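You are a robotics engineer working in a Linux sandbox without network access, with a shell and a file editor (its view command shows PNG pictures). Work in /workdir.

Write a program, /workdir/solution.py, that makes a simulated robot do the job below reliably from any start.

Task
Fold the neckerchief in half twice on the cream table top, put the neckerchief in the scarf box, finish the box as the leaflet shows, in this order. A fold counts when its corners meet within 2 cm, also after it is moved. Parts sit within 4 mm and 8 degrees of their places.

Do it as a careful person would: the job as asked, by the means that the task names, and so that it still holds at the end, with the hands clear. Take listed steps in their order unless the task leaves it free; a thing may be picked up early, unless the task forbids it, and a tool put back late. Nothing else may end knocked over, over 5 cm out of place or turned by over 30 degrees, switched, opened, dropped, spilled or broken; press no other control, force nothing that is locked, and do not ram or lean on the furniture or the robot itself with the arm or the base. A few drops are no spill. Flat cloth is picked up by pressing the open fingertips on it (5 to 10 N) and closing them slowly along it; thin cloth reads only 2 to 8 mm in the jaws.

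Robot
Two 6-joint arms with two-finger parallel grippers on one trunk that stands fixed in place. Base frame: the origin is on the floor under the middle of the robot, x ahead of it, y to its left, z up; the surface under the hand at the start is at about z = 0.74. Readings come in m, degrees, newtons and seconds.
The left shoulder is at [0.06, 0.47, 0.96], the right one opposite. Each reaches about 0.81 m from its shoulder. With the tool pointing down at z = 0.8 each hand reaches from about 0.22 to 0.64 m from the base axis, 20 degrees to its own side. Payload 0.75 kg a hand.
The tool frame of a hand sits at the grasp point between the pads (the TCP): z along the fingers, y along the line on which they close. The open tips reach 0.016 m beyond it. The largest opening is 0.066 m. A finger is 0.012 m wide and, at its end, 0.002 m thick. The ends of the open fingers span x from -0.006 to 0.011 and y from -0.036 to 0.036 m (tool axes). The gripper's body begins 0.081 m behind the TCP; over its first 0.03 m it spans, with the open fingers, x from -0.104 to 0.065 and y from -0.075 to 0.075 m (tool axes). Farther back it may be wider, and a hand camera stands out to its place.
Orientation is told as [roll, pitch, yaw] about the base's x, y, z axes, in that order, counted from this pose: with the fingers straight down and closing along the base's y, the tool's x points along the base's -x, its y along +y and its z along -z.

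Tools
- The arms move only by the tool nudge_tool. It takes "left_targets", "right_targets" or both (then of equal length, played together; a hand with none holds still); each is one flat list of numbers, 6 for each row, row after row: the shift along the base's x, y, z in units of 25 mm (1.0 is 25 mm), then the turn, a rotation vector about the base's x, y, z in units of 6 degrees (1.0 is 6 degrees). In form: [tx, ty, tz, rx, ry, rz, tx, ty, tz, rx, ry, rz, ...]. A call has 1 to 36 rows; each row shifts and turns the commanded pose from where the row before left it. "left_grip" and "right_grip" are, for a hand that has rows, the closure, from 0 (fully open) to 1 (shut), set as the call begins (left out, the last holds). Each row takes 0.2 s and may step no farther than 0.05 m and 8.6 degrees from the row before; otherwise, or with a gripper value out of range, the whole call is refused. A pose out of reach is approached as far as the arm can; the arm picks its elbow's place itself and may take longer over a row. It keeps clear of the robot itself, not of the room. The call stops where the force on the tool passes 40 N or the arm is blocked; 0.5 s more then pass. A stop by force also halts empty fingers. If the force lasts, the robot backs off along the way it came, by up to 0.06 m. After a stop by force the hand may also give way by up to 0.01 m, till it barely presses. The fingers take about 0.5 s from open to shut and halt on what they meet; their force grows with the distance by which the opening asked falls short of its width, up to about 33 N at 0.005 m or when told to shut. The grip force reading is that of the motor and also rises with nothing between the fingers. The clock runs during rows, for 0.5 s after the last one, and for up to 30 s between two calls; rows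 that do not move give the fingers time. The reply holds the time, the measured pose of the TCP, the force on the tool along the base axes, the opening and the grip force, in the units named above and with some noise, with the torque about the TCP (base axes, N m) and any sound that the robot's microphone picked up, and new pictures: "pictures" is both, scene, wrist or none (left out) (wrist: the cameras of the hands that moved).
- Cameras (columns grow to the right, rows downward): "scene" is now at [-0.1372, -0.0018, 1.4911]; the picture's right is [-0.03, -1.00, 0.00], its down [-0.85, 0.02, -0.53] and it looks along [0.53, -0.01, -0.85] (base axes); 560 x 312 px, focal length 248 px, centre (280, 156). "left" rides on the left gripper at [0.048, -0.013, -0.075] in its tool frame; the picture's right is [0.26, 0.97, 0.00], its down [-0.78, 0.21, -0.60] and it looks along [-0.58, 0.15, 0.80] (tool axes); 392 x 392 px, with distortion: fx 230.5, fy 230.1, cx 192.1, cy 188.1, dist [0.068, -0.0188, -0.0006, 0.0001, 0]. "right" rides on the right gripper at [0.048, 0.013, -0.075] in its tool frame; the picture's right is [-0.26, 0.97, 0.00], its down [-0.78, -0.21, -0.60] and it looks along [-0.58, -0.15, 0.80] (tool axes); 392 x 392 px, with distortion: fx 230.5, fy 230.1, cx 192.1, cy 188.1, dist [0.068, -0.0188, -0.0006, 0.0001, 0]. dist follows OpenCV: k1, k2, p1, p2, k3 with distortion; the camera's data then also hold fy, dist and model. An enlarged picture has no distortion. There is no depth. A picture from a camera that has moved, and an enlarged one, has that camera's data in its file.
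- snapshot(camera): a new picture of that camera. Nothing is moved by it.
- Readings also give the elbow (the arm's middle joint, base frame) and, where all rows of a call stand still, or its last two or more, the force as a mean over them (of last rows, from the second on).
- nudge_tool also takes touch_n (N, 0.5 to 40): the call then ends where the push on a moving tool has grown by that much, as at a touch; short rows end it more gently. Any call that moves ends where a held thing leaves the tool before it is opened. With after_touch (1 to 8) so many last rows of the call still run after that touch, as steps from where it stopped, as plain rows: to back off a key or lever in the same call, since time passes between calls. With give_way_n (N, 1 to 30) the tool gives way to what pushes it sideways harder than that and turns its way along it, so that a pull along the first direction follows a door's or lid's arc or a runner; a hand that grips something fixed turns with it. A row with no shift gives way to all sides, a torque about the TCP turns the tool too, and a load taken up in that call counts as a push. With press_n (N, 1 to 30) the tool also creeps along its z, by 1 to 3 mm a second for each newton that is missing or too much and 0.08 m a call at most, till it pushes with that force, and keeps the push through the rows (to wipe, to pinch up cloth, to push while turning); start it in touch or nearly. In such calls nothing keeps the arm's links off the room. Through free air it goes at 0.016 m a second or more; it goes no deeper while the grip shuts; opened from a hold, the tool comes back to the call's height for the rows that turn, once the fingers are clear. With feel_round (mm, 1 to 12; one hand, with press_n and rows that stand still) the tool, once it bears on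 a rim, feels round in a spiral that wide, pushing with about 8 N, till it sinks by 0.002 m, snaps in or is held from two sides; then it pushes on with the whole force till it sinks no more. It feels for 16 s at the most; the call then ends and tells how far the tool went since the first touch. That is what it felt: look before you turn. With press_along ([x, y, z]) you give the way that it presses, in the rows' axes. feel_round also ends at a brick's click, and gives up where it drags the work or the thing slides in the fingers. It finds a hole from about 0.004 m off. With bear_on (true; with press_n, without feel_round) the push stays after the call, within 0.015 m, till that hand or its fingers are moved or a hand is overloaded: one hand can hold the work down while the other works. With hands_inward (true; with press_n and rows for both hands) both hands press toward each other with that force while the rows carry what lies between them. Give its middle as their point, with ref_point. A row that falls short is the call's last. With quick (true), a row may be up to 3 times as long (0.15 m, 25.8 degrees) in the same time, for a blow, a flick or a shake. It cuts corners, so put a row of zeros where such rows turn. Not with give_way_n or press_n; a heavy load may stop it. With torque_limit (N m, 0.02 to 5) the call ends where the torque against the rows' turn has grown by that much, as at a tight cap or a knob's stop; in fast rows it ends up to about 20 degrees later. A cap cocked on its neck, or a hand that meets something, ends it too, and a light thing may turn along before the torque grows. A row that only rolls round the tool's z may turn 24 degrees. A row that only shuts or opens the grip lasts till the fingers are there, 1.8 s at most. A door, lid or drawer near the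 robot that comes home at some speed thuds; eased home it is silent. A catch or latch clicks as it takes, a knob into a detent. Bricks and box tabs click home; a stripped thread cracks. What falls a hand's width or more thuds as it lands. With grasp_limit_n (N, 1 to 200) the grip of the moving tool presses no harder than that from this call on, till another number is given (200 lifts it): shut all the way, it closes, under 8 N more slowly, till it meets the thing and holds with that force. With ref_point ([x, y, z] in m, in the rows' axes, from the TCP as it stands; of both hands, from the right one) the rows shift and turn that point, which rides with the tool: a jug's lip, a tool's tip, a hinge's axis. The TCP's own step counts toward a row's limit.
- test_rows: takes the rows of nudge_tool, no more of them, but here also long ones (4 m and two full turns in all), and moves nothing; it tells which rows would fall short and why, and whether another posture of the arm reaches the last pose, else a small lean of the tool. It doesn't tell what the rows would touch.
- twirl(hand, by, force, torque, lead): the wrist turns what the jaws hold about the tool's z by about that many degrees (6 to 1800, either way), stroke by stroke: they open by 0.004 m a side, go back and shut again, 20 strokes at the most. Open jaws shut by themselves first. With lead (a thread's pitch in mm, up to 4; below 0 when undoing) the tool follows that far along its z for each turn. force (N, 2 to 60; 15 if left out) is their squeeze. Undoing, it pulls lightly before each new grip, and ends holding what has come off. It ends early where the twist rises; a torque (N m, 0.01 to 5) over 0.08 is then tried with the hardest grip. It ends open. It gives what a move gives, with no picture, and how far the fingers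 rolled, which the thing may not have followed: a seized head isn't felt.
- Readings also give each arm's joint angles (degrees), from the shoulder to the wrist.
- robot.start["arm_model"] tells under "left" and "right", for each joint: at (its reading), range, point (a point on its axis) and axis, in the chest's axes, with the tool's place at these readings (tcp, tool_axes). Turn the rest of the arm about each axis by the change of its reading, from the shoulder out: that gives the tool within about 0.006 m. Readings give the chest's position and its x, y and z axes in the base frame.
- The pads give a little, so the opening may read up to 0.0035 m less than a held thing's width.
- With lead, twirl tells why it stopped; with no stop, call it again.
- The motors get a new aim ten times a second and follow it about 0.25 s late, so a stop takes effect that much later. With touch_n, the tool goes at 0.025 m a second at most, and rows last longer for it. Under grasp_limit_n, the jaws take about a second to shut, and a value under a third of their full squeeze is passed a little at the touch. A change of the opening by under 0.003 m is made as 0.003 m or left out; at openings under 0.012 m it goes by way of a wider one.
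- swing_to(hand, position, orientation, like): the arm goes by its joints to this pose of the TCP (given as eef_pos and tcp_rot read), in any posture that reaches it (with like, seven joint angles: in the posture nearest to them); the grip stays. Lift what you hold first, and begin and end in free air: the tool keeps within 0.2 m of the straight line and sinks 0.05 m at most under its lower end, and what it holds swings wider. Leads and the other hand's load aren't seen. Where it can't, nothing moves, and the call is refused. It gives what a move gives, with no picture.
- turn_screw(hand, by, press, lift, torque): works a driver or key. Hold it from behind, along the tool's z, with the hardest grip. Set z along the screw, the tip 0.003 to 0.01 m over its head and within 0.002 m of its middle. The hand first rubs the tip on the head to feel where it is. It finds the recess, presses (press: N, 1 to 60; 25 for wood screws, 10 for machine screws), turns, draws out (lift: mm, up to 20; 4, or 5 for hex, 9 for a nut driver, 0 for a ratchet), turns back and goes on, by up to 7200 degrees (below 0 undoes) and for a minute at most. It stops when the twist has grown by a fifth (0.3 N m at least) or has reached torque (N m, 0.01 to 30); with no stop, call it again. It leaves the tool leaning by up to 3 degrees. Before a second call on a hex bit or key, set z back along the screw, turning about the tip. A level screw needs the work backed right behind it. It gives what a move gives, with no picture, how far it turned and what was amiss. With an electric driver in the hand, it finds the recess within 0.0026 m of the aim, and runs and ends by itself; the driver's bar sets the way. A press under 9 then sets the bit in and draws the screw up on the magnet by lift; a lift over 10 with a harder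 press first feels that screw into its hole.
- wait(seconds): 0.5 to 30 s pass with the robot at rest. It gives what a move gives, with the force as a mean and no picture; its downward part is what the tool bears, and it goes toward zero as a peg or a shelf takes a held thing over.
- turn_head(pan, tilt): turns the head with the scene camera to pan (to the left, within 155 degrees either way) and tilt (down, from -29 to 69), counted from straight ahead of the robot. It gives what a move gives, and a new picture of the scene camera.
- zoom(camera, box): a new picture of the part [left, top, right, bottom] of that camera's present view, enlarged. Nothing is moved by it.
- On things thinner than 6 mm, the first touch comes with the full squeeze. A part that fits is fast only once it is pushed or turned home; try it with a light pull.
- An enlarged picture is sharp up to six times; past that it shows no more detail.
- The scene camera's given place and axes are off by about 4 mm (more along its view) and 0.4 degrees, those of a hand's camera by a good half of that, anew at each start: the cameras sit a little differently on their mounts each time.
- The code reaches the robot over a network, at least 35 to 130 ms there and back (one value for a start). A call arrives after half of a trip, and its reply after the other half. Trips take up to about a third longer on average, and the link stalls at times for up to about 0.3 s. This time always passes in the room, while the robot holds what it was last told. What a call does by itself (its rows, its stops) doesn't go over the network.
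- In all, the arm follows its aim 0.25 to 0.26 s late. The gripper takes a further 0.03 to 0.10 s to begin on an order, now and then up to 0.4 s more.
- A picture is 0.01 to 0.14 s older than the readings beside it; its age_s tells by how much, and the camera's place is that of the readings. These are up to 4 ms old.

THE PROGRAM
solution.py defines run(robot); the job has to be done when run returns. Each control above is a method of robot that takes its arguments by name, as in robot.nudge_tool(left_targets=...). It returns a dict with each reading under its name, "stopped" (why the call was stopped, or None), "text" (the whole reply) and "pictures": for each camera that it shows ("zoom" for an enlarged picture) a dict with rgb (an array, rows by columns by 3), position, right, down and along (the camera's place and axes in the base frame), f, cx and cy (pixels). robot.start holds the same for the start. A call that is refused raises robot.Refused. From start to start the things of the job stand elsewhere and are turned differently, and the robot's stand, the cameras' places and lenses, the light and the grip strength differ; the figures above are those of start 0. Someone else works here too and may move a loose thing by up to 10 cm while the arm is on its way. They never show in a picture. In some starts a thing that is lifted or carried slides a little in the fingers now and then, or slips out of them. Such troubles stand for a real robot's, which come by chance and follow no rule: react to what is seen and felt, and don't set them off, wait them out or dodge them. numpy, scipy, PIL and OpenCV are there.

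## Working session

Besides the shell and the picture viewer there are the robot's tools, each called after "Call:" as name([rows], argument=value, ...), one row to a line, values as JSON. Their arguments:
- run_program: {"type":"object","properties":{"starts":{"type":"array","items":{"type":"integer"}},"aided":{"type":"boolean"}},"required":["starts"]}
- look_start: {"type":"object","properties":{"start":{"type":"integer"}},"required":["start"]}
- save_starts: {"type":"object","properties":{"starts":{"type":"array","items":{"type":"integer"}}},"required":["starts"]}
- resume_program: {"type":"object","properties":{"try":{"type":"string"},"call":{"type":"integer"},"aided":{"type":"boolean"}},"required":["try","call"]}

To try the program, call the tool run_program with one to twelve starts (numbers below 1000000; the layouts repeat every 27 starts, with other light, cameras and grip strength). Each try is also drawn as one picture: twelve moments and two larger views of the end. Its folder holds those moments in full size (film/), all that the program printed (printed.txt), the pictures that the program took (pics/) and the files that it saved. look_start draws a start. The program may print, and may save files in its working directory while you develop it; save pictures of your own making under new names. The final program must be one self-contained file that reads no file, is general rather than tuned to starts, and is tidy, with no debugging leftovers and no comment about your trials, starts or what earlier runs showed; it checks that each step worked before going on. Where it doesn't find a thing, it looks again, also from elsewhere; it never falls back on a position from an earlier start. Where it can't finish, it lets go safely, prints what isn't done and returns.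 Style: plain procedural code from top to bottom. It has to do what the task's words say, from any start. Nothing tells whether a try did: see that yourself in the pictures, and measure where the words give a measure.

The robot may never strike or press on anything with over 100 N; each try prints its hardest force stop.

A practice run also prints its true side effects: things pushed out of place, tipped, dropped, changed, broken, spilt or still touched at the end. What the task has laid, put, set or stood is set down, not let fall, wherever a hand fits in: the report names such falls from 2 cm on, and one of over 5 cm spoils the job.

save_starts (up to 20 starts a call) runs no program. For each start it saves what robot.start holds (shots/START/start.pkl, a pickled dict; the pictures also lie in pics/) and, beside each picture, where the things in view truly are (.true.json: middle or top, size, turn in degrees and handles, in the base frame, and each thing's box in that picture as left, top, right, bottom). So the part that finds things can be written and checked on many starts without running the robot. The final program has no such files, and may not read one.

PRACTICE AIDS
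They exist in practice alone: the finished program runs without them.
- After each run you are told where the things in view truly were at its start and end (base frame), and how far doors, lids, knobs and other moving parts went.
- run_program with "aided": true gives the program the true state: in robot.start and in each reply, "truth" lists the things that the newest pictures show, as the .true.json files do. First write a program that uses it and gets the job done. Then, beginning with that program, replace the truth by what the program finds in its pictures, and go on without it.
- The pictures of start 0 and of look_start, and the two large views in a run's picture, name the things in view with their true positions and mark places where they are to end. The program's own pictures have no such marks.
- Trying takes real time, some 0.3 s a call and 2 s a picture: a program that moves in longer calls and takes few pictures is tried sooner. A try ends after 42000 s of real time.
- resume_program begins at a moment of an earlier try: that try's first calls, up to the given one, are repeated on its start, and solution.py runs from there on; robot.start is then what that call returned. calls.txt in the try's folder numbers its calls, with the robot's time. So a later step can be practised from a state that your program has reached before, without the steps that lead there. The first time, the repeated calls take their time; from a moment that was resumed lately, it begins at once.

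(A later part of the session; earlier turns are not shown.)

```bash
cd /workdir; cat dev/p1_core.py
```

```text
"""Folds the neckerchief twice, packs it and five small gifts into the scarf box, and puts the lid on.

All lengths are in metres in the base frame and all angles in degrees, joint angles (radians) apart.
"""
import cv2
import numpy as np
from scipy.ndimage import map_coordinates
from scipy.optimize import least_squares
from scipy.spatial import ConvexHull
from scipy.spatial.transform import Rotation

HANDS = ("left", "right")
SIDE = {"left": 1, "right": -1}
OTHER = {"left": "right", "right": "left"}
JOINTS = [0, 1, 3, 4, 5, 6]                 # the third of the seven readings is no joint
UP = np.array([0.0, 0.0, 1.0])
FINGERS_DOWN = np.diag([-1.0, 1.0, -1.0])
TIP = 0.016                                 # fingertips beyond the TCP
JAWS = 0.066                                # widest opening

W = {}                                      # the robot, its last reply and all that has been measured


class Trouble(Exception):
    """A step that cannot be finished."""


# ---------------------------------------------------------------- geometry

def unit(v):
    v = np.asarray(v, float)
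    return v / max(np.linalg.norm(v), 1e-12)


def dist(a, b):
    return float(np.linalg.norm(np.asarray(a, float) - np.asarray(b, float)))


def wrap(angle, period=360.0):
    return (angle + period / 2) % period - period / 2


def heading(angle):
    return np.array([np.cos(np.radians(angle)), np.sin(np.radians(angle))])


def bearing(v):
    return float(np.degrees(np.arctan2(v[1], v[0])))


def turn(rotvec):
    return cv2.Rodrigues(np.asarray(rotvec, float))[0]


def turn_of(matrix):
    return Rotation.from_matrix(matrix).as_rotvec()


def frame(position, rotation=None):
    T = np.eye(4)
    T[:3, 3] = position
    if rotation is not None:
        T[:3, :3] = rotation
    return T


def apply(T, points):
    return np.asarray(points, float) @ T[:3, :3].T + T[:3, 3]


def shifted(T, by):
    return frame(T[:3, 3] + by, T[:3, :3])


def above(xy, height):
    """The point that lies `height` over the table at xy."""
    return np.array([xy[0], xy[1], W["table"] + height])


def flat_frame(place, height=0.0):
    """The frame of a thing that lies level at place = (x, y, yaw)."""
    return frame(above(place, height), turn(UP * np.radians(place[2])))


def tool_pose(point, yaw, lean=0.0, toward=None, depth=TIP):
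    """The TCP pose that has the point `depth` along the fingers at `point`.

    The jaws close across the direction `yaw`; the fingers lean by `lean` toward the direction `toward`.
    """
    axis = np.append(heading((yaw if toward is None else toward) - 90), 0)
    R = turn(axis * np.radians(lean)) @ turn(UP * np.radians(yaw)) @ FINGERS_DOWN
    return frame(np.asarray(point, float) - depth * R[:, 2], R)


def between(A, B, t):
    R = turn(t * turn_of(B[:3, :3] @ A[:3, :3].T)) @ A[:3, :3]
    return frame(A[:3, 3] * (1 - t) + B[:3, 3] * t, R)


def gap(A, B):
    """The distance and the angle between two poses."""
    return dist(A[:3, 3], B[:3, 3]), float(np.degrees(np.linalg.norm(turn_of(B[:3, :3] @ A[:3, :3].T))))


# ---------------------------------------------------------------- the arms

def load_arms(start):
    chest = np.array(start["chest position"])
    for hand in HANDS:
        model = start["arm_model"][hand]
        W[hand] = {
            "at": np.radians(model["at"])[JOINTS],
            "range": np.radians(model["range"])[JOINTS],
            "axes": np.array([unit(model["axis"][j]) for j in JOINTS]),
            "points": np.array(model["point"])[JOINTS] + chest,
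            "tool": frame(model["tcp"] + chest, Rotation.from_matrix(np.array(model["tool_axes"]).T).as_matrix()),
            "offsets": np.zeros(6),         # true joint angles minus their readings
            "base": np.eye(4),              # true place of the whole arm, from its given one
            "mount": np.eye(4),             # true place of the hand's camera, from its given one
        }


def chain(hand, q):
    """The tool pose at the joint angles q, with each joint's axis and a point on it."""
    arm, T, axes, points = W[hand], np.eye(4), [], []
    for axis, point, angle in zip(arm["axes"], arm["points"], q - arm["at"]):
        axes.append(T[:3, :3] @ axis)
        points.append(apply(T, point))
        R = turn(axis * angle)
        T = T @ frame(point - R @ point, R)
    return T @ arm["tool"], np.array(axes), np.array(points)


def shoulder(hand):
    return W[hand]["points"][1]


def outward(hand, point):
    """The direction from the hand's shoulder to a point."""
    return bearing(np.asarray(point)[:2] - shoulder(hand)[:2])


def solve_arm(hand, goal, seed=None, margin=3.0):
    """True joint angles, elbow up, that give the pose; None if the arm cannot take it."""
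    goal = np.linalg.inv(W[hand]["base"]) @ goal
    if seed is None:
        waist = np.radians(outward(hand, goal[:3, 3] - 0.2 * goal[:3, 2])) * W[hand]["axes"][0][2]
        q = np.array([waist, 0.3, 1.4, 0.0, 1.2, 0.0])
        T, axes, _ = chain(hand, q)
        x = turn(np.cross(goal[:3, 2], T[:3, 2])) @ goal[:3, 0]
        q[5] = np.arctan2(np.cross(T[:3, 0], x) @ axes[5], T[:3, 0] @ x)
    else:
        q = np.array(seed)
    for _ in range(40):
        T, axes, points = chain(hand, q)
        error = np.r_[goal[:3, 3] - T[:3, 3], 0.2 * turn_of(goal[:3, :3] @ T[:3, :3].T)]
        if np.linalg.norm(error) < 2e-5:
            break
        J = np.vstack([np.cross(axes, T[:3, 3] - points).T, 0.2 * axes.T])
        step = np.linalg.solve(J.T @ J + 1e-5 * np.eye(6), J.T @ error)
        q += step * min(1.0, 0.3 / np.abs(step).max())
    else:
        return None
    if seed is None:
        q[5] = wrap(q[5], 2 * np.pi)
    low, high = W[hand]["range"].T
    room = np.radians(margin)
    if (q < low + room).any() or (q > high - room).any():
        return None
    if q[2] < np.radians(20) + room or q[2] > np.radians(155):
        return None                         # stretched or folded up
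    if margin >= 0 and (q[4] < np.radians(12) or abs(q[3]) > np.radians(100)):
        return None                         # close to a wrist flip
    return q


def reaches(hand, *poses, margin=3.0):
    """Whether the arm can pass through these poses, one after the other."""
    q = None
    for T in poses:
        q = solve_arm(hand, T, q, margin)
        if q is None:
            return False
    return True


def read_joints(hand, reply=None):
    return np.radians((reply or W["reply"])[hand + "_joint angles"])[JOINTS]


def read_pose(hand, reply=None):
    reply = reply or W["reply"]
    R = Rotation.from_euler("xyz", reply[hand + "_tcp_rot"], degrees=True).as_matrix()
    return frame(reply[hand + "_eef_pos"], R @ FINGERS_DOWN)


def correction(hand, q, errors):
    """What takes a pose as read at the joint readings q to the true one."""
    return errors["base"] @ chain(hand, q + errors["offsets"])[0] @ np.linalg.inv(chain(hand, q)[0])


def pose(hand):
    """The true pose of the TCP."""
    return correction(hand, read_joints(hand), W[hand]) @ read_pose(hand)


def tips(hand):
    return apply(pose(hand), [0, 0, TIP])


def yaw_of(hand):
    """The yaw that the hand has once its lean is taken out, within half a turn of the way from its shoulder."""
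    R = pose(hand)[:3, :3]
    R = turn(unit(np.cross(R[:, 2], -UP)) * np.arccos(np.clip(-R[2, 2], -1, 1))) @ R
    out = outward(hand, tips(hand))
    return out + wrap(bearing(-R[:, 0]) - out)


def opening(hand):
    return W["reply"][hand + "_grip_width"]


# ---------------------------------------------------------------- moving

def nudge(rows, grips=None, **options):
    """One call of nudge_tool. rows: for each hand (n, 6) steps in metres and radians; grips: openings."""
    scale = np.array([1 / 0.025] * 3 + [np.degrees(1) / 6] * 3)
    for hand, steps in rows.items():
        options[hand + "_targets"] = (np.asarray(steps, float) * scale).ravel().tolist()
    for hand, width in (grips or {}).items():
        options[hand + "_grip"] = float(np.clip(1 - width / JAWS, 0, 1))
    W["reply"] = W["robot"].nudge_tool(**options)
    return W["reply"]


def still(hands, count=1, grips=None, **options):
    return nudge({hand: np.zeros((count, 6)) for hand in hands}, grips, **options)


def play(postures, rest=0, grips=None, **options):
    """Takes the arms through true joint angles, one set a row, and then rests for some rows."""
    rows = {}
    for hand, path in postures.items():
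        poses = [chain(hand, q - W[hand]["offsets"])[0] for q in path]
        poses.insert(0, chain(hand, read_joints(hand))[0])
        poses[0][:3, 3] = read_pose(hand)[:3, 3]
        rows[hand] = [np.r_[B[:3, 3] - A[:3, 3], turn_of(B[:3, :3] @ A[:3, :3].T)] for A, B in zip(poses, poses[1:])]
        rows[hand] += [np.zeros(6)] * rest
    count = len(next(iter(rows.values())))
    calls = -(-count // 36)
    for k, part in enumerate(np.array_split(np.arange(count), calls)):
        chosen = {key: value for key, value in options.items() if key != "pictures" or k == calls - 1}
        reply = nudge({hand: [steps[i] for i in part] for hand, steps in rows.items()}, grips, **chosen)
        if reply["stopped"]:
            break
    return reply


def posture(hand):
    return read_joints(hand) + W[hand]["offsets"]


def glide(paths, step=0.03, swivel=7.0, **options):
    """Moves each hand along straight lines through its list of poses; the hands keep time."""
    now = {hand: pose(hand) for hand in paths}
    postures = {hand: [posture(hand)] for hand in paths}
    for goals in zip(*paths.values()):
        gaps = [gap(now[hand], goal) for hand, goal in zip(paths, goals)]
        count = int(np.ceil(max(max(d / step, a / swivel, 0.01) for d, a in gaps)))
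        for hand, goal in zip(paths, goals):
            for i in range(1, count + 1):
                q = solve_arm(hand, between(now[hand], goal, i / count), postures[hand][-1], margin=-3.0)
                if q is None:
                    raise Trouble(f"the {hand} arm cannot follow its path")
                postures[hand].append(q)
            now[hand] = goal
    return play({hand: path[1:] for hand, path in postures.items()}, **options)


def swing(goals, step=0.04, **options):
    """Moves the hands by their joints to these poses, never lower on the way than at the lower end."""
    ends = {}
    for hand, goal in goals.items():
        ends[hand] = solve_arm(hand, goal, margin=0.0)
        if ends[hand] is None:
            raise Trouble(f"the {hand} arm cannot reach {np.round(goal[:3, 3], 2)}")
    t = np.linspace(0, 1, 25)[:, None]
    count = 1
    for hand, end in ends.items():
        poses = [chain(hand, q)[0] for q in posture(hand) * (1 - t) + end * t]
        pace = max(max(d / step, a / 7.5) for d, a in map(gap, poses, poses[1:]))
        count = max(count, int(np.ceil(pace * (12 if options.get("quick") else 24))))
    postures = {}
    for hand, end in ends.items():
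        t = np.linspace(0, 1, count + 1)[1:, None]
        floor = min(pose(hand)[2, 3], goals[hand][2, 3])
        postures[hand] = []
        for q in posture(hand) * (1 - t) + end * t:
            T = W[hand]["base"] @ chain(hand, q)[0]
            raised = solve_arm(hand, shifted(T, UP * (floor - T[2, 3])), q, -3.0) if T[2, 3] < floor else None
            postures[hand].append(q if raised is None else raised)
    return play(postures, **options)


def cross_wrist(hand, pitch):
    """Bends the wrist through its straight position to this angle, while the fingertips keep their place."""
    q = posture(hand)
    place = apply(chain(hand, q)[0], [0, 0, TIP]) + 0.01 * UP
    q[4] = np.radians(pitch)
    for _ in range(10):
        T, axes, points = chain(hand, q)
        tip = apply(T, [0, 0, TIP])
        q[:3] += np.linalg.solve(np.cross(axes[:3], tip - points[:3]).T, place - tip)
    q -= W[hand]["offsets"]
    T = chain(hand, q)[0]
    angles = Rotation.from_matrix(T[:3, :3] @ FINGERS_DOWN).as_euler("xyz", degrees=True)
    W["reply"] = W["robot"].swing_to(hand=hand, position=T[:3, 3].tolist(), orientation=angles.tolist(),
                                     like=np.insert(np.degrees(q), 2, 0).tolist())


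def uncross_wrists(hands):
    for hand in hands:
        if posture(hand)[4] < 0:
            cross_wrist(hand, 25)


def settle(goals, within=0.002, tries=3, **options):
    """Corrects what sag and friction have left between the hands and their goals."""
    for _ in range(tries):
        off = [hand for hand in goals if gap(pose(hand), goals[hand])[0] > within]
        if not off:
            break
        glide({hand: [goals[hand]] for hand in off}, step=0.01, rest=1, **options)


def rest_pose(hand):
    return tool_pose(shoulder(hand) + [0.24, 0.2 * SIDE[hand], 0.06], 0)


def park(*hands, **options):
    """Takes the hands up and out to the sides, where they hide nothing from the head camera."""
    hands = [hand for hand in hands if gap(pose(hand), rest_pose(hand))[0] > 0.03]
    low = {hand: [shifted(pose(hand), UP * (W["table"] + 0.13 - tips(hand)[2]))]
           for hand in hands if tips(hand)[2] < W["table"] + 0.11}
    low = {hand: path for hand, path in low.items() if reaches(hand, pose(hand), *path, margin=-3.0)}
    if low:
        glide(low)
    uncross_wrists(hands)
    if hands:
        swing({hand: rest_pose(hand) for hand in hands}, quick=True, **options)


# ---------------------------------------------------------------- the cameras

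def given_frame(picture):
    axes = np.stack([picture["right"], picture["down"], picture["along"]], 1)
    return frame(picture["position"], Rotation.from_matrix(axes).as_matrix())


def view_of(picture, camera):
    """A picture together with the true place of its camera."""
    view = {"rgb": picture["rgb"], "camera": camera, "given": given_frame(picture), "dist": picture.get("dist"),
            "f": np.array([picture["f"], picture.get("fy", picture["f"])]),
            "centre": np.array([picture["cx"], picture["cy"]])}
    if camera != "scene":
        view["q"] = read_joints(camera)
        view["tool"] = pose(camera)
        view["opening"] = opening(camera)
    view["T"] = camera_frame(view, W[camera])
    return view


def camera_frame(view, errors):
    T = view["given"] @ errors["mount"]
    return T if view["camera"] == "scene" else correction(view["camera"], view["q"], errors) @ T


def distort(view, xy):
    if view["dist"] is None:
        return xy
    k1, k2, p1, p2, k3 = view["dist"]
    x, y = xy[..., 0], xy[..., 1]
    r = np.minimum(x * x + y * y, 2.5)
    gain = 1 + k1 * r + k2 * r ** 2 + k3 * r ** 3
    return np.stack([x * gain + 2 * p1 * x * y + p2 * (r + 2 * x * x),
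                     y * gain + p1 * (r + 2 * y * y) + 2 * p2 * x * y], -1)


def project(view, points, T=None):
    """Pixel coordinates of points; the middle of the first pixel is (0.5, 0.5)."""
    T = view["T"] if T is None else T
    local = (np.asarray(points, float) - T[:3, 3]) @ T[:3, :3]
    return distort(view, local[..., :2] / np.maximum(local[..., 2:], 1e-3)) * view["f"] + view["centre"]


def rays(view, pixels):
    seen = (np.asarray(pixels, float) - view["centre"]) / view["f"]
    xy = seen.copy()
    for _ in range(6):
        xy += seen - distort(view, xy)
    return np.concatenate([xy, np.ones_like(xy[..., :1])], -1) @ view["T"][:3, :3].T


def on_level(view, pixels, height):
    """Where the rays through these pixels pass at `height` over the table."""
    way, eye = rays(view, pixels), view["T"][:3, 3]
    return eye + way * ((W["table"] + height - eye[2]) / np.minimum(way[..., 2:], -1e-3))


def sample(image, pixels):
    return map_coordinates(image, [pixels[..., 1] - 0.5, pixels[..., 0] - 0.5], order=1, mode="nearest")


def in_picture(view, pixels, border=1):
    rows, columns = view["rgb"].shape[:2]
    return ((pixels > border) & (pixels < np.array([columns, rows]) - border)).all(-1)


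def look():
    W["overview"] = view_of(W["robot"].snapshot(camera="scene")["pictures"]["scene"], "scene")
    return W["overview"]


def look_at(points, border=0.02):
    """An enlarged picture from the head camera that shows these points and a border round them."""
    wide = W["overview"]
    points = np.atleast_2d(points)
    pixels = project(wide, np.vstack([points + d for d in np.vstack([np.eye(3), -np.eye(3)]) * border]))
    size = np.array(wide["rgb"].shape[1::-1])
    half = size / 2 * np.clip((np.ptp(pixels, axis=0) / size).max(), 1 / 6, 0.9)
    middle = np.clip((pixels.min(0) + pixels.max(0)) / 2, half, size - half)
    box = np.round(np.r_[middle - half, middle + half]).astype(int).tolist()
    return view_of(W["robot"].zoom(camera="scene", box=box)["pictures"]["zoom"], "scene")


def hand_view(hand):
    """The picture that came with the last reply, or a new one."""
    pictures = W["reply"]["pictures"]
    return view_of((pictures if hand in pictures else W["robot"].snapshot(camera=hand)["pictures"])[hand], hand)


def plan_of(view, low, high, height, cell):
    """The picture redrawn from above at `height` over the table: rows go with x, columns with y."""
    x, y = np.meshgrid(np.arange(low[0], high[0], cell), np.arange(low[1], high[1], cell), indexing="ij")
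    pixels = project(view, np.stack([x, y, np.full_like(x, W["table"] + height)], -1))
    where = (pixels - 0.5).astype(np.float32)
    return cv2.remap(view["rgb"], where[..., 0], where[..., 1], cv2.INTER_LINEAR), in_picture(view, pixels)


def learn_tint(view):
    """Notes the colour of the cream table top in this camera: colours are told relative to it."""
    rgb, seen = plan_of(view, (0.25, -0.6), (0.7, 0.6), 0.0, 0.005)
    colours = rgb[seen].astype(float)
    light = colours[:, 1] > 0.7 * np.percentile(colours[:, 1], 90)
    W[view["camera"]]["tint"] = np.median(colours[light], 0)


def colour(view, rgb=None, blur=0.8):
    """Redness, blueness and lightness (logarithms; the table top has zero of each)."""
    rgb = cv2.GaussianBlur((view["rgb"] if rgb is None else rgb).astype(np.float32), (0, 0), blur)
    tint = W[view["camera"]]["tint"]
    r, g, b = np.moveaxis(np.log(rgb / tint + 0.04), -1, 0) - np.log(1.04)
    return r - g, b - g, np.maximum(np.maximum(r, g), b)


def navy(view, rgb=None):
    red, blue, light = colour(view, rgb)
    return (blue - red > 0.4) & (red < 0.05) & (blue > 0.25) & (light < -0.1)
```

```bash
cd /workdir; cat dev/p6_print.py; grep -n "^def \|^[A-Z_]* = " dev/p4_gifts.py; sed -n '/^def sink/,/^def [a-rt-z]/p' dev/p4_gifts.py | head -90
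```

```text
# ---------------------------------------------------------------- reading the neckerchief's print

CLOTH = 0.39                                # length of a side
LYING = 0.002                               # height of the cloth's upper face on the table
CELL = 0.002


def ink_of_print(u, v):
    """The print at the distances u and v from two edges: 1 is white, 0 red and -1 blue."""
    inside = np.minimum(np.minimum(u, CLOTH - u), np.minimum(v, CLOTH - v))
    i, j = np.round((u - CLOTH / 2) / 0.03), np.round((v - CLOTH / 2) / 0.03)
    off = abs(u - CLOTH / 2 - 0.03 * i) + abs(v - CLOTH / 2 - 0.03 * j)
    dots = np.where((i + j) % 2, off < 0.008, 0.6 * (off < 0.0035)) * (inside > 0.06)
    return dots + (abs(inside - 0.0172) < 0.0033) - 1.0 * (abs(inside - 0.0455) < 0.0055)


def soft_print(blur):
    """The blurred print, one cell a millimetre."""
    if ("print", blur) not in W:
        u, v = (np.mgrid[:round(CLOTH * 1000), :round(CLOTH * 1000)] + 0.5) / 1000
        W["print", blur] = cv2.GaussianBlur(ink_of_print(u, v).astype(np.float32), (0, 0), blur * 1000)
    return W["print", blur]


def cloth_plan(view, low, high, height=LYING, cell=CELL):
    """The inks that a picture shows between two corners of the table, redrawn from above."""
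    fine, seen = plan_of(view, low, np.asarray(high) + 1e-6, height, cell / 2)
    red, blue, light = colour(view, fine, 0.5)
    if view["camera"] != "scene":           # the black fingers hide what is behind them
        seen &= cv2.dilate(((light < -1.1) & (red < 0.3) & (blue < 0.3)).astype(np.uint8), np.ones((5, 5))) == 0
    ink = np.clip((0.8 - red) / 0.6, 0, 1) * np.clip((0.28 - blue) / 0.08, -1, 1)
    rows, columns = np.array(ink.shape) // 2 * 2
    ink, red, seen = (cv2.resize(part[:rows, :columns].astype(np.float32), (columns // 2, rows // 2), interpolation=cv2.INTER_AREA)
                      for part in (ink * seen, cloth_red(view, fine) & seen, seen))
    return {"ink": ink, "red": red > 0.5, "seen": seen > 0.9, "low": np.asarray(low) + cell / 4, "cell": cell}


def plan_sample(plan, image, points):
    """The values of an image that is laid out like the plan, at these points of the table."""
    return map_coordinates(image.astype(np.float32, copy=False), np.moveaxis((points - plan["low"]) / plan["cell"], -1, 0), order=1)


def plan_at(plan, points, blur):
    """The blurred ink at these points of the table, and how well they are seen."""
    if blur not in plan:
        plan[blur] = [cv2.GaussianBlur(plan[part].astype(np.float32), (0, 0), blur / plan["cell"]) for part in ("ink", "seen")]
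    return [plan_sample(plan, part, points) for part in plan[blur]]


def print_misses(plan, sheet, uv, blur):
    """How the plan differs from the print at the cloth points uv, laid out by sheet = (corner, way of u, way of v)."""
    ink, seen = plan_at(plan, on_sheet(sheet, uv), blur)
    due = map_coordinates(soft_print(blur + 0.0003), uv.T * 1000 - 0.5, order=1, mode="nearest")
    return (ink - seen * due) / max(np.linalg.norm(seen * due), 1e-3) + (seen.mean() < 0.4) / np.sqrt(len(uv))


def on_sheet(sheet, uv):
    return sheet[0] + np.asarray(uv, float) @ sheet[1:]


def patch(u_range, v_range):
    return np.mgrid[u_range[0]:u_range[1]:0.0025, v_range[0]:v_range[1]:0.0025].reshape(2, -1).T


def fit_print(plan, sheet, uv, blurs=(0.003, 0.0015)):
    """Shifts, turns and shears the sheet till its print matches the plan at uv; gives it with what is left over."""
    middle = uv.mean(0)

    def laid(x):
        ways = np.array([heading(x[2]) * x[4], heading(x[3]) * x[5]])
        return np.vstack([x[:2] - middle @ ways, ways])
    x = guess = np.r_[on_sheet(sheet, middle), bearing(sheet[1]), bearing(sheet[2]), 1.0, 1.0]
    for blur in blurs:
        x = least_squares(lambda x: np.r_[print_misses(plan, laid(x), uv, blur), (x - guess) * [12, 12, 0.008, 0.008, 2, 2]], x,
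                          x_scale=[1e-3, 1e-3, 1.0, 1.0, 0.02, 0.02], max_nfev=12).x
    return laid(x), float((print_misses(plan, laid(x), uv, blurs[-1]) ** 2).sum())


CORNER_PATCH = patch((0.006, 0.085), (0.006, 0.085))


def find_corners(plan, limit=0.5):
    """The cloth's corners that lie flat and in sight, clearest first: (sheet, how badly the print matches)."""
    ink = cv2.GaussianBlur(plan["ink"], (0, 0), 0.002 / plan["cell"])
    reach = int(0.1 / plan["cell"])
    grid = np.stack(np.mgrid[-reach:reach + 1, -reach:reach + 1], -1) * plan["cell"]
    halves = {1: [], -1: []}
    for angle in range(0, 360, 6):
        for side, misses in halves.items():
            u, v = grid @ heading(angle), grid @ heading(angle + 90 * side)
            used = ((v > 0.005) & (v < np.minimum(u, 0.062)) & (u < 0.085)).astype(np.float32)
            due = used * map_coordinates(soft_print(0.0023), [u * 1000, v * 1000], order=1, mode="nearest")
            misses.append(1 + (cv2.filter2D(ink * ink, -1, used) - 2 * cv2.filter2D(ink, -1, due)) / (due ** 2).sum())
    first, second = np.array(halves[1]), np.array(halves[-1])
    both = np.array([first + np.roll(second, -k, 0) + 0.02 * abs(k - 15) for k in range(12, 19)])
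    best = both.min((0, 1)) / 2
    fits = []
    while best.min() < limit + 0.25 and len(fits) < 8:
        i, j = np.unravel_index(best.argmin(), best.shape)
        k, angle = np.unravel_index(both[:, :, i, j].argmin(), both.shape[:2])
        sheet = np.array([plan["low"] + plan["cell"] * np.array([i, j]), heading(6 * angle), heading(6 * (angle + 12 + k))])
        fits.append(fit_print(plan, sheet, CORNER_PATCH))
        cv2.circle(best, (int(j), int(i)), int(0.035 / plan["cell"]), 9.0, -1)
    corners = []
    for sheet, miss in sorted(fits, key=lambda fit: fit[1]):
        if miss < limit and abs(sheet[1] @ sheet[2]) < 0.42 and all(dist(sheet[0], other[0]) > 0.025 for other, _ in corners):
            corners.append((sheet, miss))
    return corners


NODES = np.linspace(0.03, CLOTH - 0.03, 7)  # the print is followed from node to node


def node_patch(node):
    return patch(*np.clip(NODES[list(node), None] + [-0.045, 0.045], [0.006, 0.08], [CLOTH - 0.08, CLOTH - 0.006]))


def follow_print(plan, corner):
    """How the cloth lies as far as its print can be followed from a corner: a sheet for each node (i, j)."""
    sheets, waiting, tried = {}, [(0.0, (0, 0), corner)], []
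    while waiting:
        waiting.sort(key=lambda entry: -entry[0])
        _, node, guess = waiting.pop()
        if node in sheets or tried.count(node) > 1:
            continue
        tried.append(node)
        sheet, miss = fit_print(plan, guess, node_patch(node), (0.004, 0.002))
        uv = NODES[list(node)]
        if miss < 0.3 and dist(on_sheet(sheet, uv), on_sheet(guess, uv)) < 0.01 and abs(sheet[1] @ sheet[2]) < 0.45:
            sheets[node] = sheet
            waiting += [(miss, (node[0] + i, node[1] + j), sheet) for i, j in ((1, 0), (0, 1), (-1, 0), (0, -1))
                        if 0 <= node[0] + i < len(NODES) and 0 <= node[1] + j < len(NODES)]
    return sheets


def flipped(sheet):
    return sheet[[0, 2, 1]]


def flat_part(plan, corners):
    """The largest part of the cloth that can be followed from one of its corners."""
    best = {}
    for corner in corners:
        if all(dist(on_sheet(sheet, NODES[list(node)]), corner[0]) > 0.06 for node, sheet in best.items()):
            best = max(best, follow_print(plan, corner), key=len)
    return best


def by_edges(sheets):
    """The same sheets four times, told from each edge in turn; the next edge begins where this one ends."""
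    edges = [sheets]
    for _ in range(3):
        edges.append({(j, len(NODES) - 1 - i): np.array([on_sheet(sheet, (CLOTH, 0)), sheet[2], -sheet[1]])
                      for (i, j), sheet in edges[-1].items()})
    return edges


def cloth_middle():
    """The y on which the cloth is spread: between box and lid, and as nearly ahead of the robot as can be."""
    low, high = free_lane(0.23)
    return float(np.clip(0.0, low, high) if low < high else (low + high) / 2)


def see_cloth():
    """The plan of the table's middle, from the head camera."""
    low, high = np.array([0.2, cloth_middle() - 0.3]), np.array([0.68, cloth_middle() + 0.3])
    view = look_at([above((x, y), 0.0) for x in (low[0] + 0.02, high[0]) for y in (low[1], high[1])], 0.0)
    plan = cloth_plan(view, low, high)
    plan["view"] = view  # DEV
    return plan


def cloth_outline(plan):
    """The outline of the largest piece of cloth in the plan, as cells and as a filled mask."""
    filled = np.zeros(plan["red"].shape, np.uint8)
    closed = cv2.morphologyEx(plan["red"].astype(np.uint8), cv2.MORPH_CLOSE, cv2.getStructuringElement(cv2.MORPH_ELLIPSE, (11, 11)))
    outlines = cv2.findContours(closed, cv2.RETR_EXTERNAL, cv2.CHAIN_APPROX_NONE)[0]
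    if not outlines or max(map(cv2.contourArea, outlines)) * plan["cell"] ** 2 < 0.002:
        raise Trouble("the neckerchief is not in sight")
    outline = max(outlines, key=cv2.contourArea)
    return outline[:, 0, ::-1], cv2.drawContours(filled, [outline], -1, 1, -1)


BORDER_PATCHES = [patch((CLOTH / 2 - 0.026, CLOTH / 2 + 0.026), (0.006, depth)) for depth in (0.036, 0.058)]


def find_borders(plan, worth):
    """The stretches of the outline that are worth something: (sheet with u = CLOTH / 2 there, how badly the hem's print matches)."""
    outline = plan["low"] + cloth_outline(plan)[0] * plan["cell"]
    borders = []
    for k in (k for k in range(0, len(outline), 6) if worth(outline[k]) > 0):
        along = unit(outline[(k + 9) % len(outline)] - outline[k - 9])
        guess = np.array([outline[k] - CLOTH / 2 * along, along, heading(bearing(along) + 90)])
        sheet, miss = fit_print(plan, guess, BORDER_PATCHES[0])
        if miss < 0.55 and abs((on_sheet(sheet, (CLOTH / 2, 0)) - outline[k]) @ guess[2]) < 0.007:
            borders.append((sheet, miss + 0.4 * min((print_misses(plan, sheet, BORDER_PATCHES[1], 0.002) ** 2).sum(), 0.8)))
        else:
            borders.append((guess, 1.1))
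    return borders
5:PLATE = [-0.325, 0.0, 0.0, 0.5, 1.0, 0.11]  # blocks: x, y, yaw, half length, half width, height
8:def carton_blocks(name):
15:def box_parts():
23:def blocks_but(*skipped):
31:def clearance(points, blocks):
40:def gripper_points(T, width):
48:def touch_down(hand, force=3.0, **options):
52:def lift(hands, by, **options):
56:def back_off(hand, by):
61:def sink(hand, goal, stalls):
80:def release(hand, by=0.016):
85:def set_down(hand, goal):
95:def unload():
103:def over_all(hand, goal, **options):
115:GIFT_SQUEEZE = 15
118:def grip_pose(gift, grip):
125:def grip_width(gift, grip):
129:def pose_cost(hand, T, width, blocks, room):
137:def plan_grip(hand, gift, turns, leans, heights):
152:def pocket_turns(name):
158:def any_grip(hand, gift):
164:def holds(hand, width):
168:def place_from_close(hand, gift):
185:def take_gift(hand, gift, grip):
212:def low_path(hand, gift, held, now, goal):
233:def carry_gift(hand, gift, held, goal):
246:def righting(T, gift, spin):
254:def plan_righting(gift):
268:def stand_up(gift, hand, grip, spin):
278:def free_spot(hand, gift, grip, price, suits):
299:def move_gift(hand, gift, price, suits=bool):
312:def locate_gift(name):
320:def search_gift(name):
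335:def in_cloth_zone(xy, margin=0.0):
341:def clear_the_table():
357:def pocket_place(name):
361:def push_home(hand, held, goal, rim, home):
391:def seat_gift(gift, grip):
405:def press_down(name):
417:def off_seat(view, name):
429:def close_to(x, y, weight=5):
434:def pull_out(name):
441:def forward_gift(name):
465:def pack_gifts():
def sink(hand, goal, stalls):
    """Lowers the hand in short steps straight over its goal, till it is there or has stalled so many times in a row.

    Steps that never go back up keep the joints' friction, and with it the hand's place, steady.
    """
    lags = []
    for _ in range(45):
        if pose(hand)[2, 3] < goal[2, 3] or len(lags) == stalls:
            break
        aim = between(pose(hand), goal, 0.6)
        aim[2, 3] = pose(hand)[2, 3] - 0.003
        glide({hand: [aim]}, rest=1)
        lag = pose(hand)[2, 3] - aim[2, 3]
        lags = lags + [lag] if lag > 0.0017 else []
        note("  sink", (pose(hand) - goal)[:3, 3] * 1000, W["reply"][hand + "_ft_force"])
    if lags:
        nudge({hand: [[0, 0, sum(lags), 0, 0, 0]]})


def release(hand, by=0.016):
```

```bash
cd /workdir; sed -n 1,115p dev/p4_gifts.py; sed -n 335,420p dev/p4_gifts.py; cat dev/mock.py dev/m_u.py dev/m_t.py dev/build.py dev/x_util.py
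```

```text
# ---------------------------------------------------------------- room for the hands

PLATE = [-0.325, 0.0, 0.0, 0.5, 1.0, 0.11]  # blocks: x, y, yaw, half length, half width, height


def carton_blocks(name):
    length, width, _ = SHAPES[name][0]
    if name == "box":
        return np.array([[*W["box"], length, width, BOX_HIGH]])
    return np.array([[*W["lid"], length, width, LID_HIGH], [*W["lid"], 0.04, 0.07, 0.052]])


def box_parts():
    """The box's four walls and the insert with the pockets."""
    length, width, _ = SHAPES["box"][0]
    parts = [(x, 0, 0.002, width, BOX_HIGH) for x in (-length, length)] + [(0, y, length, 0.002, BOX_HIGH) for y in (-width, width)]
    parts += [(POCKET_ROW, 0, 0.029, width, POCKET_TOP - 0.003)]
    return np.array([[*apply(flat_frame(W["box"]), [x, y, 0])[:2], W["box"][2], *rest] for x, y, *rest in parts])


def blocks_but(*skipped):
    """All that stands in the way, but for the named things."""
    blocks = [[PLATE]] + [carton_blocks(name) for name in SHAPES if name not in skipped]
    blocks += [[[*xy, 0, 0.017, 0.017, 0.035]] for name, xy in W["gifts"].items() if name not in skipped]
    blocks += [[[*xy, 0, 0.01, 0.01, W["cloth high"]]] for xy in W["cloth"] if "cloth" not in skipped]
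    return np.vstack(blocks)


def clearance(points, blocks):
    """The least distance from the points to the blocks; below zero inside one."""
    d = np.asarray(points)[:, None] - np.c_[blocks[:, :2], W["table"] + blocks[:, 5]]
    c, s = heading(blocks[:, 2])
    out = np.stack([abs(d[..., 0] * c + d[..., 1] * s) - blocks[:, 3],
                    abs(d[..., 1] * c - d[..., 0] * s) - blocks[:, 4], d[..., 2]], -1)
    return float((np.linalg.norm(np.maximum(out, 0), axis=-1) + np.minimum(out.max(-1), 0)).min())


def gripper_points(T, width):
    fingers = [[x, side * (width / 2 + 0.002 + 0.3 * back), TIP - back] for back in (0, 0.012, 0.025, 0.045, 0.07)
               for side in (-1, 1) for x in (-0.006 - 0.1 * back, 0.008 + 0.1 * back)]
    body = [[x, y, -0.081] for x, y in ((0.02, -0.075), (0.02, 0.075), (-0.02, -0.075), (-0.02, 0.075),
                                        (0.06, -0.02), (0.06, 0.02), (0.03, 0.0))]
    return apply(T, fingers + body + [[-0.104, -0.03, -0.105], [-0.104, 0.03, -0.105]])


def touch_down(hand, force=3.0, **options):
    return still([hand], 4, press_n=force, press_along=[0, 0, -1], **options)


def lift(hands, by, **options):
    return glide({hand: [shifted(pose(hand), UP * by)] for hand in hands}, step=0.015, **options)


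def back_off(hand, by):
    """Draws the fingers back along their own line."""
    glide({hand: [shifted(pose(hand), -by * pose(hand)[:3, 2])]}, step=0.015)


def sink(hand, goal, stalls):
    """Lowers the hand in short steps straight over its goal, till it is there or has stalled so many times in a row.

    Steps that never go back up keep the joints' friction, and with it the hand's place, steady.
    """
    lags = []
    for _ in range(45):
        if pose(hand)[2, 3] < goal[2, 3] or len(lags) == stalls:
            break
        aim = between(pose(hand), goal, 0.6)
        aim[2, 3] = pose(hand)[2, 3] - 0.003
        glide({hand: [aim]}, rest=1)
        lag = pose(hand)[2, 3] - aim[2, 3]
        lags = lags + [lag] if lag > 0.0017 else []
        note("  sink", (pose(hand) - goal)[:3, 3] * 1000, W["reply"][hand + "_ft_force"])
    if lags:
        nudge({hand: [[0, 0, sum(lags), 0, 0, 0]]})


def release(hand, by=0.016):
    still([hand], 3, {hand: min(opening(hand) + by, JAWS)})
    back_off(hand, 0.06)


def set_down(hand, goal):
    """Lowers what the hand holds till it stands, with the tool at about this pose, and lets go."""
    for room in (0.02, 0.012, 0.005):
        if pose(hand)[2, 3] > goal[2, 3] + room + 0.002:
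            glide({hand: [shifted(goal, UP * room)]}, step=0.008, rest=1)
    sink(hand, shifted(goal, -0.006 * UP), 2)
    note("set down", (pose(hand) - goal)[:3, 3] * 1000)
    release(hand)


def unload():
    """Sets down, straight under the hands, a gift or the lid that they still hold."""
    for hand in HANDS:
        if opening(hand) > 0.015 and W["reply"][hand + "_gripper_force"] > 5:
            sink(hand, shifted(pose(hand), UP * (W["table"] + 0.008 - tips(hand)[2])), 3)
            release(hand)


def over_all(hand, goal, **options):
    """Takes the empty hand to a pose by a way that passes over everything on the table."""
    for T in (pose(hand), goal):
        short = W["table"] + 0.11 - apply(T, [0, 0, TIP])[2]
        high = shifted(T, UP * short)
        if short > 0.01 and reaches(hand, high):
            swing({hand: high}, step=0.035)
    swing({hand: goal}, step=0.03, **options)


# ---------------------------------------------------------------- the gifts

GIFT_SQUEEZE = 15
def in_cloth_zone(xy, margin=0.0):
    """Whether the cloth passes here as it is spread, folded and drawn into the box."""
    x, y = xy[0] - margin, xy[1]
    return (x < 0.74 and abs(y - cloth_middle()) < 0.29 + margin) or (x < W["box"][0] + 0.25 and W["box"][1] - 0.05 - margin < y < cloth_middle())


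def clear_the_table():
    """Moves the gifts that stand where the cloth is to be spread to one side."""
    stays = []
    for attempt in range(14):
        survey()
        inside = [name for name, xy in W["gifts"].items() if in_cloth_zone(xy) and stays.count(name) < 2]
        if not inside:
            return
        name = min(inside, key=lambda name: (stays.count(name), W["gifts"][name][0]))
        gift = locate_gift(name)
        hands = [] if gift is None else sorted(HANDS, key=lambda hand: any_grip(hand, gift)[1] + 1.5 * (hand == "left"))
        if not any(move_gift(hand, gift, lambda xy: np.inf if in_cloth_zone(xy, 0.03) else
                             3 * dist(xy, gift["place"][:2]) + 20 * max(dist(xy, shoulder(hand)[:2]) - 0.53, 0)) for hand in hands):
            stays.append(name)


def pocket_place(name):
    return np.r_[apply(flat_frame(W["box"]), [POCKET_ROW, GIFTS[name][3], 0])[:2], W["box"][2] + 90]


def push_home(hand, held, goal, rim, home):
    """Sets what the hand holds over its seat, whose rim and floor are at these heights, and pushes it in."""
    def height():
        return (pose(hand) @ held)[2, 3] - W["table"]

    def seat(height):
        return flat_frame(goal, height) @ np.linalg.inv(held)

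    def off(tag):  # DEV
        T = np.linalg.inv(flat_frame(goal)) @ pose(hand) @ held  # DEV
        note(tag, T[:3, 3] * 1000, np.degrees(turn_of(T[:3, :3])), W["reply"][hand + "_ft_force"], opening(hand))  # DEV
    for room in (0.022, 0.015, 0.009):
        glide({hand: [seat(min(rim + room, height() - 0.002))]}, step=0.008, rest=1)
    sink(hand, seat(rim + 0.006), 3)
    across = np.append(heading(outward(hand, goal) + 90), 0)
    for _ in range(6):                      # the waist's friction takes up some millimetres of each correction
        aside = (seat(rim) - pose(hand))[:3, 3] @ across
        if abs(aside) > 0.0008:
            nudge({hand: [np.r_[np.clip(aside, -0.003, 0.003) * across, 0, 0, 0], np.zeros(6)]})
    off("over")
    sink(hand, seat(home - 0.003), 3)
    off("sunk")
    if abs(height() - rim) < 0.003:
        still([hand], 5, press_n=8, feel_round=4)
        off("felt")
        sink(hand, seat(home - 0.003), 3)
        off("sunk")
    return height() < home + 0.006


def seat_gift(gift, grip):
    """Takes the gift with upright fingers and pushes it into its pocket; puts it back if it won't go in."""
    hand, name = "right", gift["name"]
    held = take_gift(hand, gift, grip)
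    if held is not None and not holds(hand, grip_width(gift, grip)):
        release(hand)
    elif held is not None:
        goal = np.r_[pocket_place(name)[:2], W["box"][2] + (90 if name == "scent bottle" else 0) - grip[0]]
        if carry_gift(hand, gift, held, goal) and push_home(hand, held, goal, POCKET_TOP, POCKET_FLOOR):
            release(hand, 0.008)
        elif opening(hand) > min(gift["size"]) - 0.006 and carry_gift(hand, gift, held, gift["place"]):
            set_down(hand, flat_frame(gift["place"]) @ np.linalg.inv(held))


def press_down(name):
    """Pushes with shut fingertips on a gift that stands too high in its pocket."""
    top = GIFTS[name][0][2] + POCKET_FLOOR + 0.009 * (name == "scent bottle")
    goal = tool_pose(above(pocket_place(name), top), W["box"][2])
    over_all("right", shifted(goal, UP * 0.05), grips={"right": 0.004})
    for room in (0.033, 0.024, 0.016):
        glide({"right": [shifted(goal, UP * room)]}, step=0.01, rest=1)
    sink("right", shifted(goal, -0.003 * UP), 3)
    note("pressed down", name, (pose("right") - goal)[:3, 3] * 1000)
    back_off("right", 0.06)


def off_seat(view, name):
    """How far from down in its pocket the head camera shows a gift; one that stands too high seems to lie farther off."""
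    length, width, high = GIFTS[name][0]
    pocket, sunk, least = pocket_place(name), POCKET_TOP - 0.002, np.inf
"""dry run: python3 dev/mock.py mark.pkl  (runs solution.py on an ideal kinematic robot; pictures are stale)"""
import sys,os,pickle,glob; import numpy as np
os.makedirs('/workdir/tmp/mock',exist_ok=True); f=os.path.abspath(sys.argv[1]); os.chdir('/workdir/tmp/mock')
G={}; exec(compile(open('/workdir/solution.py').read(),'solution.py','exec'),G); W=G['W']
s,n=pickle.load(open(f,'rb')); R=G['Rotation']
def pic(v):
    T=v['given']; return dict(rgb=v['rgb'],position=T[:3,3],right=T[:3,0],down=T[:3,1],along=T[:3,2],f=v['f'][0],cx=v['centre'][0],cy=v['centre'][1])
P=pic(s['overview'])
class Mock:
    class Refused(Exception): pass
    def __init__(m): m.start=dict(s['reply'],pictures={}); m.r=m.start
    def out(m,**p): m.r=dict(m.r,stopped=None,text='',truth=None,pictures=p); return m.r
    def snapshot(m,camera): return m.out(**{camera:P})
    def zoom(m,camera,box): return m.out(zoom=P)
    def wait(m,seconds): return m.out()
    def turn_head(m,**k): return m.out(scene=P)
    def swing_to(m,hand,position,orientation,like):
        r=m.r=dict(m.r); r[hand+'_joint angles']=list(like); r[hand+'_eef_pos']=np.array(position); r[hand+'_tcp_rot']=np.array(orientation); return m.out()
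    def nudge_tool(m,**k):
        r=m.r=dict(m.r)
        for h in G['HANDS']:
            if h+'_targets' not in k: continue
            rows=np.reshape(k[h+'_targets'],(-1,6)); lim=3 if k.get('quick') else 1
            assert len(rows)<=36 and np.linalg.norm(rows[:,:3],axis=1).max()<=2*lim and np.linalg.norm(rows[:,3:],axis=1).max()<=1.433*lim,('refused',np.abs(rows).max(0))
            q=G['read_joints'](h,r); T=G['chain'](h,q)[0]; T[:3,3]=T[:3,3]; d=np.array(r[h+'_eef_pos'])-T[:3,3]; qs=[q]
            for row in rows:
                T=G['frame'](T[:3,3]+row[:3]*.025,G['turn'](np.radians(6*row[3:]))@T[:3,:3])
                for j in (0,):
                    q2=G['solve_arm'](h,W[h]['base']@T,q,-5)
                if q2 is None: print('MOCK short row',h,T[:3,3]); break
                q=q2; qs.append(q)
            jump=np.degrees(np.abs(np.diff(qs,axis=0))).max(0) if len(qs)>1 else 0
            if np.max(jump)>25 or len(sys.argv)>2 and np.max(jump)>1: print('MOCK',G['CALLS'][0],h,'rows',len(rows),'q',np.degrees(q).round(),'step',np.round(jump))
            T=G['chain'](h,q)[0]; a=list(r[h+'_joint angles'])
            for i,j in enumerate(G['JOINTS']): a[j]=float(np.degrees(q[i]))
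            r[h+'_joint angles']=a; r[h+'_eef_pos']=T[:3,3]+d*0; r[h+'_tcp_rot']=R.from_matrix(T[:3,:3]@G['FINGERS_DOWN']).as_euler('xyz',degrees=True)
            if h+'_grip' in k: r[h+'_grip_width']=max(.066*(1-k[h+'_grip']),.0032)
        return m.out(**({'left':P,'right':P} if k.get('pictures') else {}))
G['MOCK']=True; G['OPT']['steps']=1; G['run'](Mock()); L=open('log.txt').read()
print(L[L.index('EXC'):][-600:] if 'EXC' in L else 'ok')
def run(robot):
    begin(robot)
    import glob
    v=pickle.load(open(sorted(glob.glob('/workdir/runs/118_start52/35[6-9]_state.pkl')+glob.glob('/workdir/runs/118_start52/36[0-3]_state.pkl'))[0],'rb'))[0]
    globals()['look_at']=lambda *a,**k:v
    W['left'].setdefault('tint',W['scene']['tint']); W['right'].setdefault('tint',W['scene']['tint'])
    globals()['close_look']=lambda hand,plan,xy,*a:xy
    done=[]; globals()['tucked_under']=lambda *a:False
    for f in (0,0,1):
        step,*a=next_step(done,f); note(step.__name__); done.append(step); note(step(*a)); put_down()
def run(robot):
    begin(robot)
    import glob
    v=pickle.load(open('/workdir/runs/118_start52/388_state.pkl','rb'))[0] if os.path.exists('/workdir/runs/118_start52/388_state.pkl') else pickle.load(open([f for f in glob.glob('/workdir/runs/118_start52/38*_state.pkl')][0],'rb'))[0]
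    globals()['look_at']=lambda *a,**k:v
    W['left'].setdefault('tint',W['scene']['tint']); W['right'].setdefault('tint',W['scene']['tint'])
    eh=edge_heights
    def e2(*a): eh(*a); return 0,0
    globals()['edge_heights']=e2
    globals()['close_look']=lambda hand,plan,xy,*a:xy
    le=lower_edge
    def l2(*a): le(*a); return .005
    globals()['lower_edge']=l2
    step,*a=next_step([],0); note(step.__name__); step(*a); put_down()
    for name in GIFTS:
        globals()['survey']=lambda:0; W['cloth']=np.zeros((0,2))
        pull_out(name); press_down(name); park(*HANDS)
    held=np.linalg.inv(tool_pose(above(pocket_place('lip balm'),.017),0))@flat_frame(pocket_place('lip balm'))
    swing({'right':tool_pose(above(pocket_place('lip balm'),.09),0)})
    note(push_home('right',held,pocket_place('lip balm'),POCKET_TOP,POCKET_FLOOR))
"""build.py main_file [mark.pkl] : concatenates dev/p*.py + main into solution.py"""
import sys,glob,zlib,base64,pickle
parts=sorted(glob.glob('/workdir/dev/p[1-7]*.py'))+['/workdir/dev/p8_dev.py']
src=''.join(open(p).read() for p in parts)
st={}
for f in sys.argv[2:]:
    b=open(f,'rb').read(); s,n=pickle.loads(b); print(f.split('/')[-2],'resume at call',n)
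    s={k:v for k,v in s.items() if k!='overview'}; s['reply']={k:v for k,v in s['reply'].items() if k!='pictures'}
    st[tuple(s['reply']['left_joint angles'])+(s['reply']['time_s'],)]=base64.b64encode(zlib.compress(pickle.dumps((s,n)))).decode()
src+="STATE = %r\n"%st+open("/workdir/dev/x_util.py").read()+open(sys.argv[1]).read()
compile(src,'solution.py','exec')
open('/workdir/solution.py','w').write(src)
def zone(V, c=(.42, 0), b=.25): V.append(look_at([above(c, 0)], b))
def brief(tag,h,t0):
    r=W['reply']
    note(tag,'dt %.1f'%(r['time_s']-t0),'z %.4f'%tips(h)[2],'tilt %.1f %.1f'%tuple(np.degrees(pose(h)[2,[1,0]])),'fz',r[h+'_ft_force'][2],'w',r[h+'_grip_width'],'F',r[h+'_gripper_force'])
def crop(v): return {'rgb':cv2.resize(v['rgb'][10:290,56:336],(312,312))}
def guarded(f):
    def run(robot):
        V=[]; begin(robot)
        try: f(V)
        except Exception as e:
            import traceback; note('EXC',' | '.join(l.strip() for l in traceback.format_exc().split('\n') if '~' not in l and '^' not in l)[-420:])
        dump('x',V)
    return run
```

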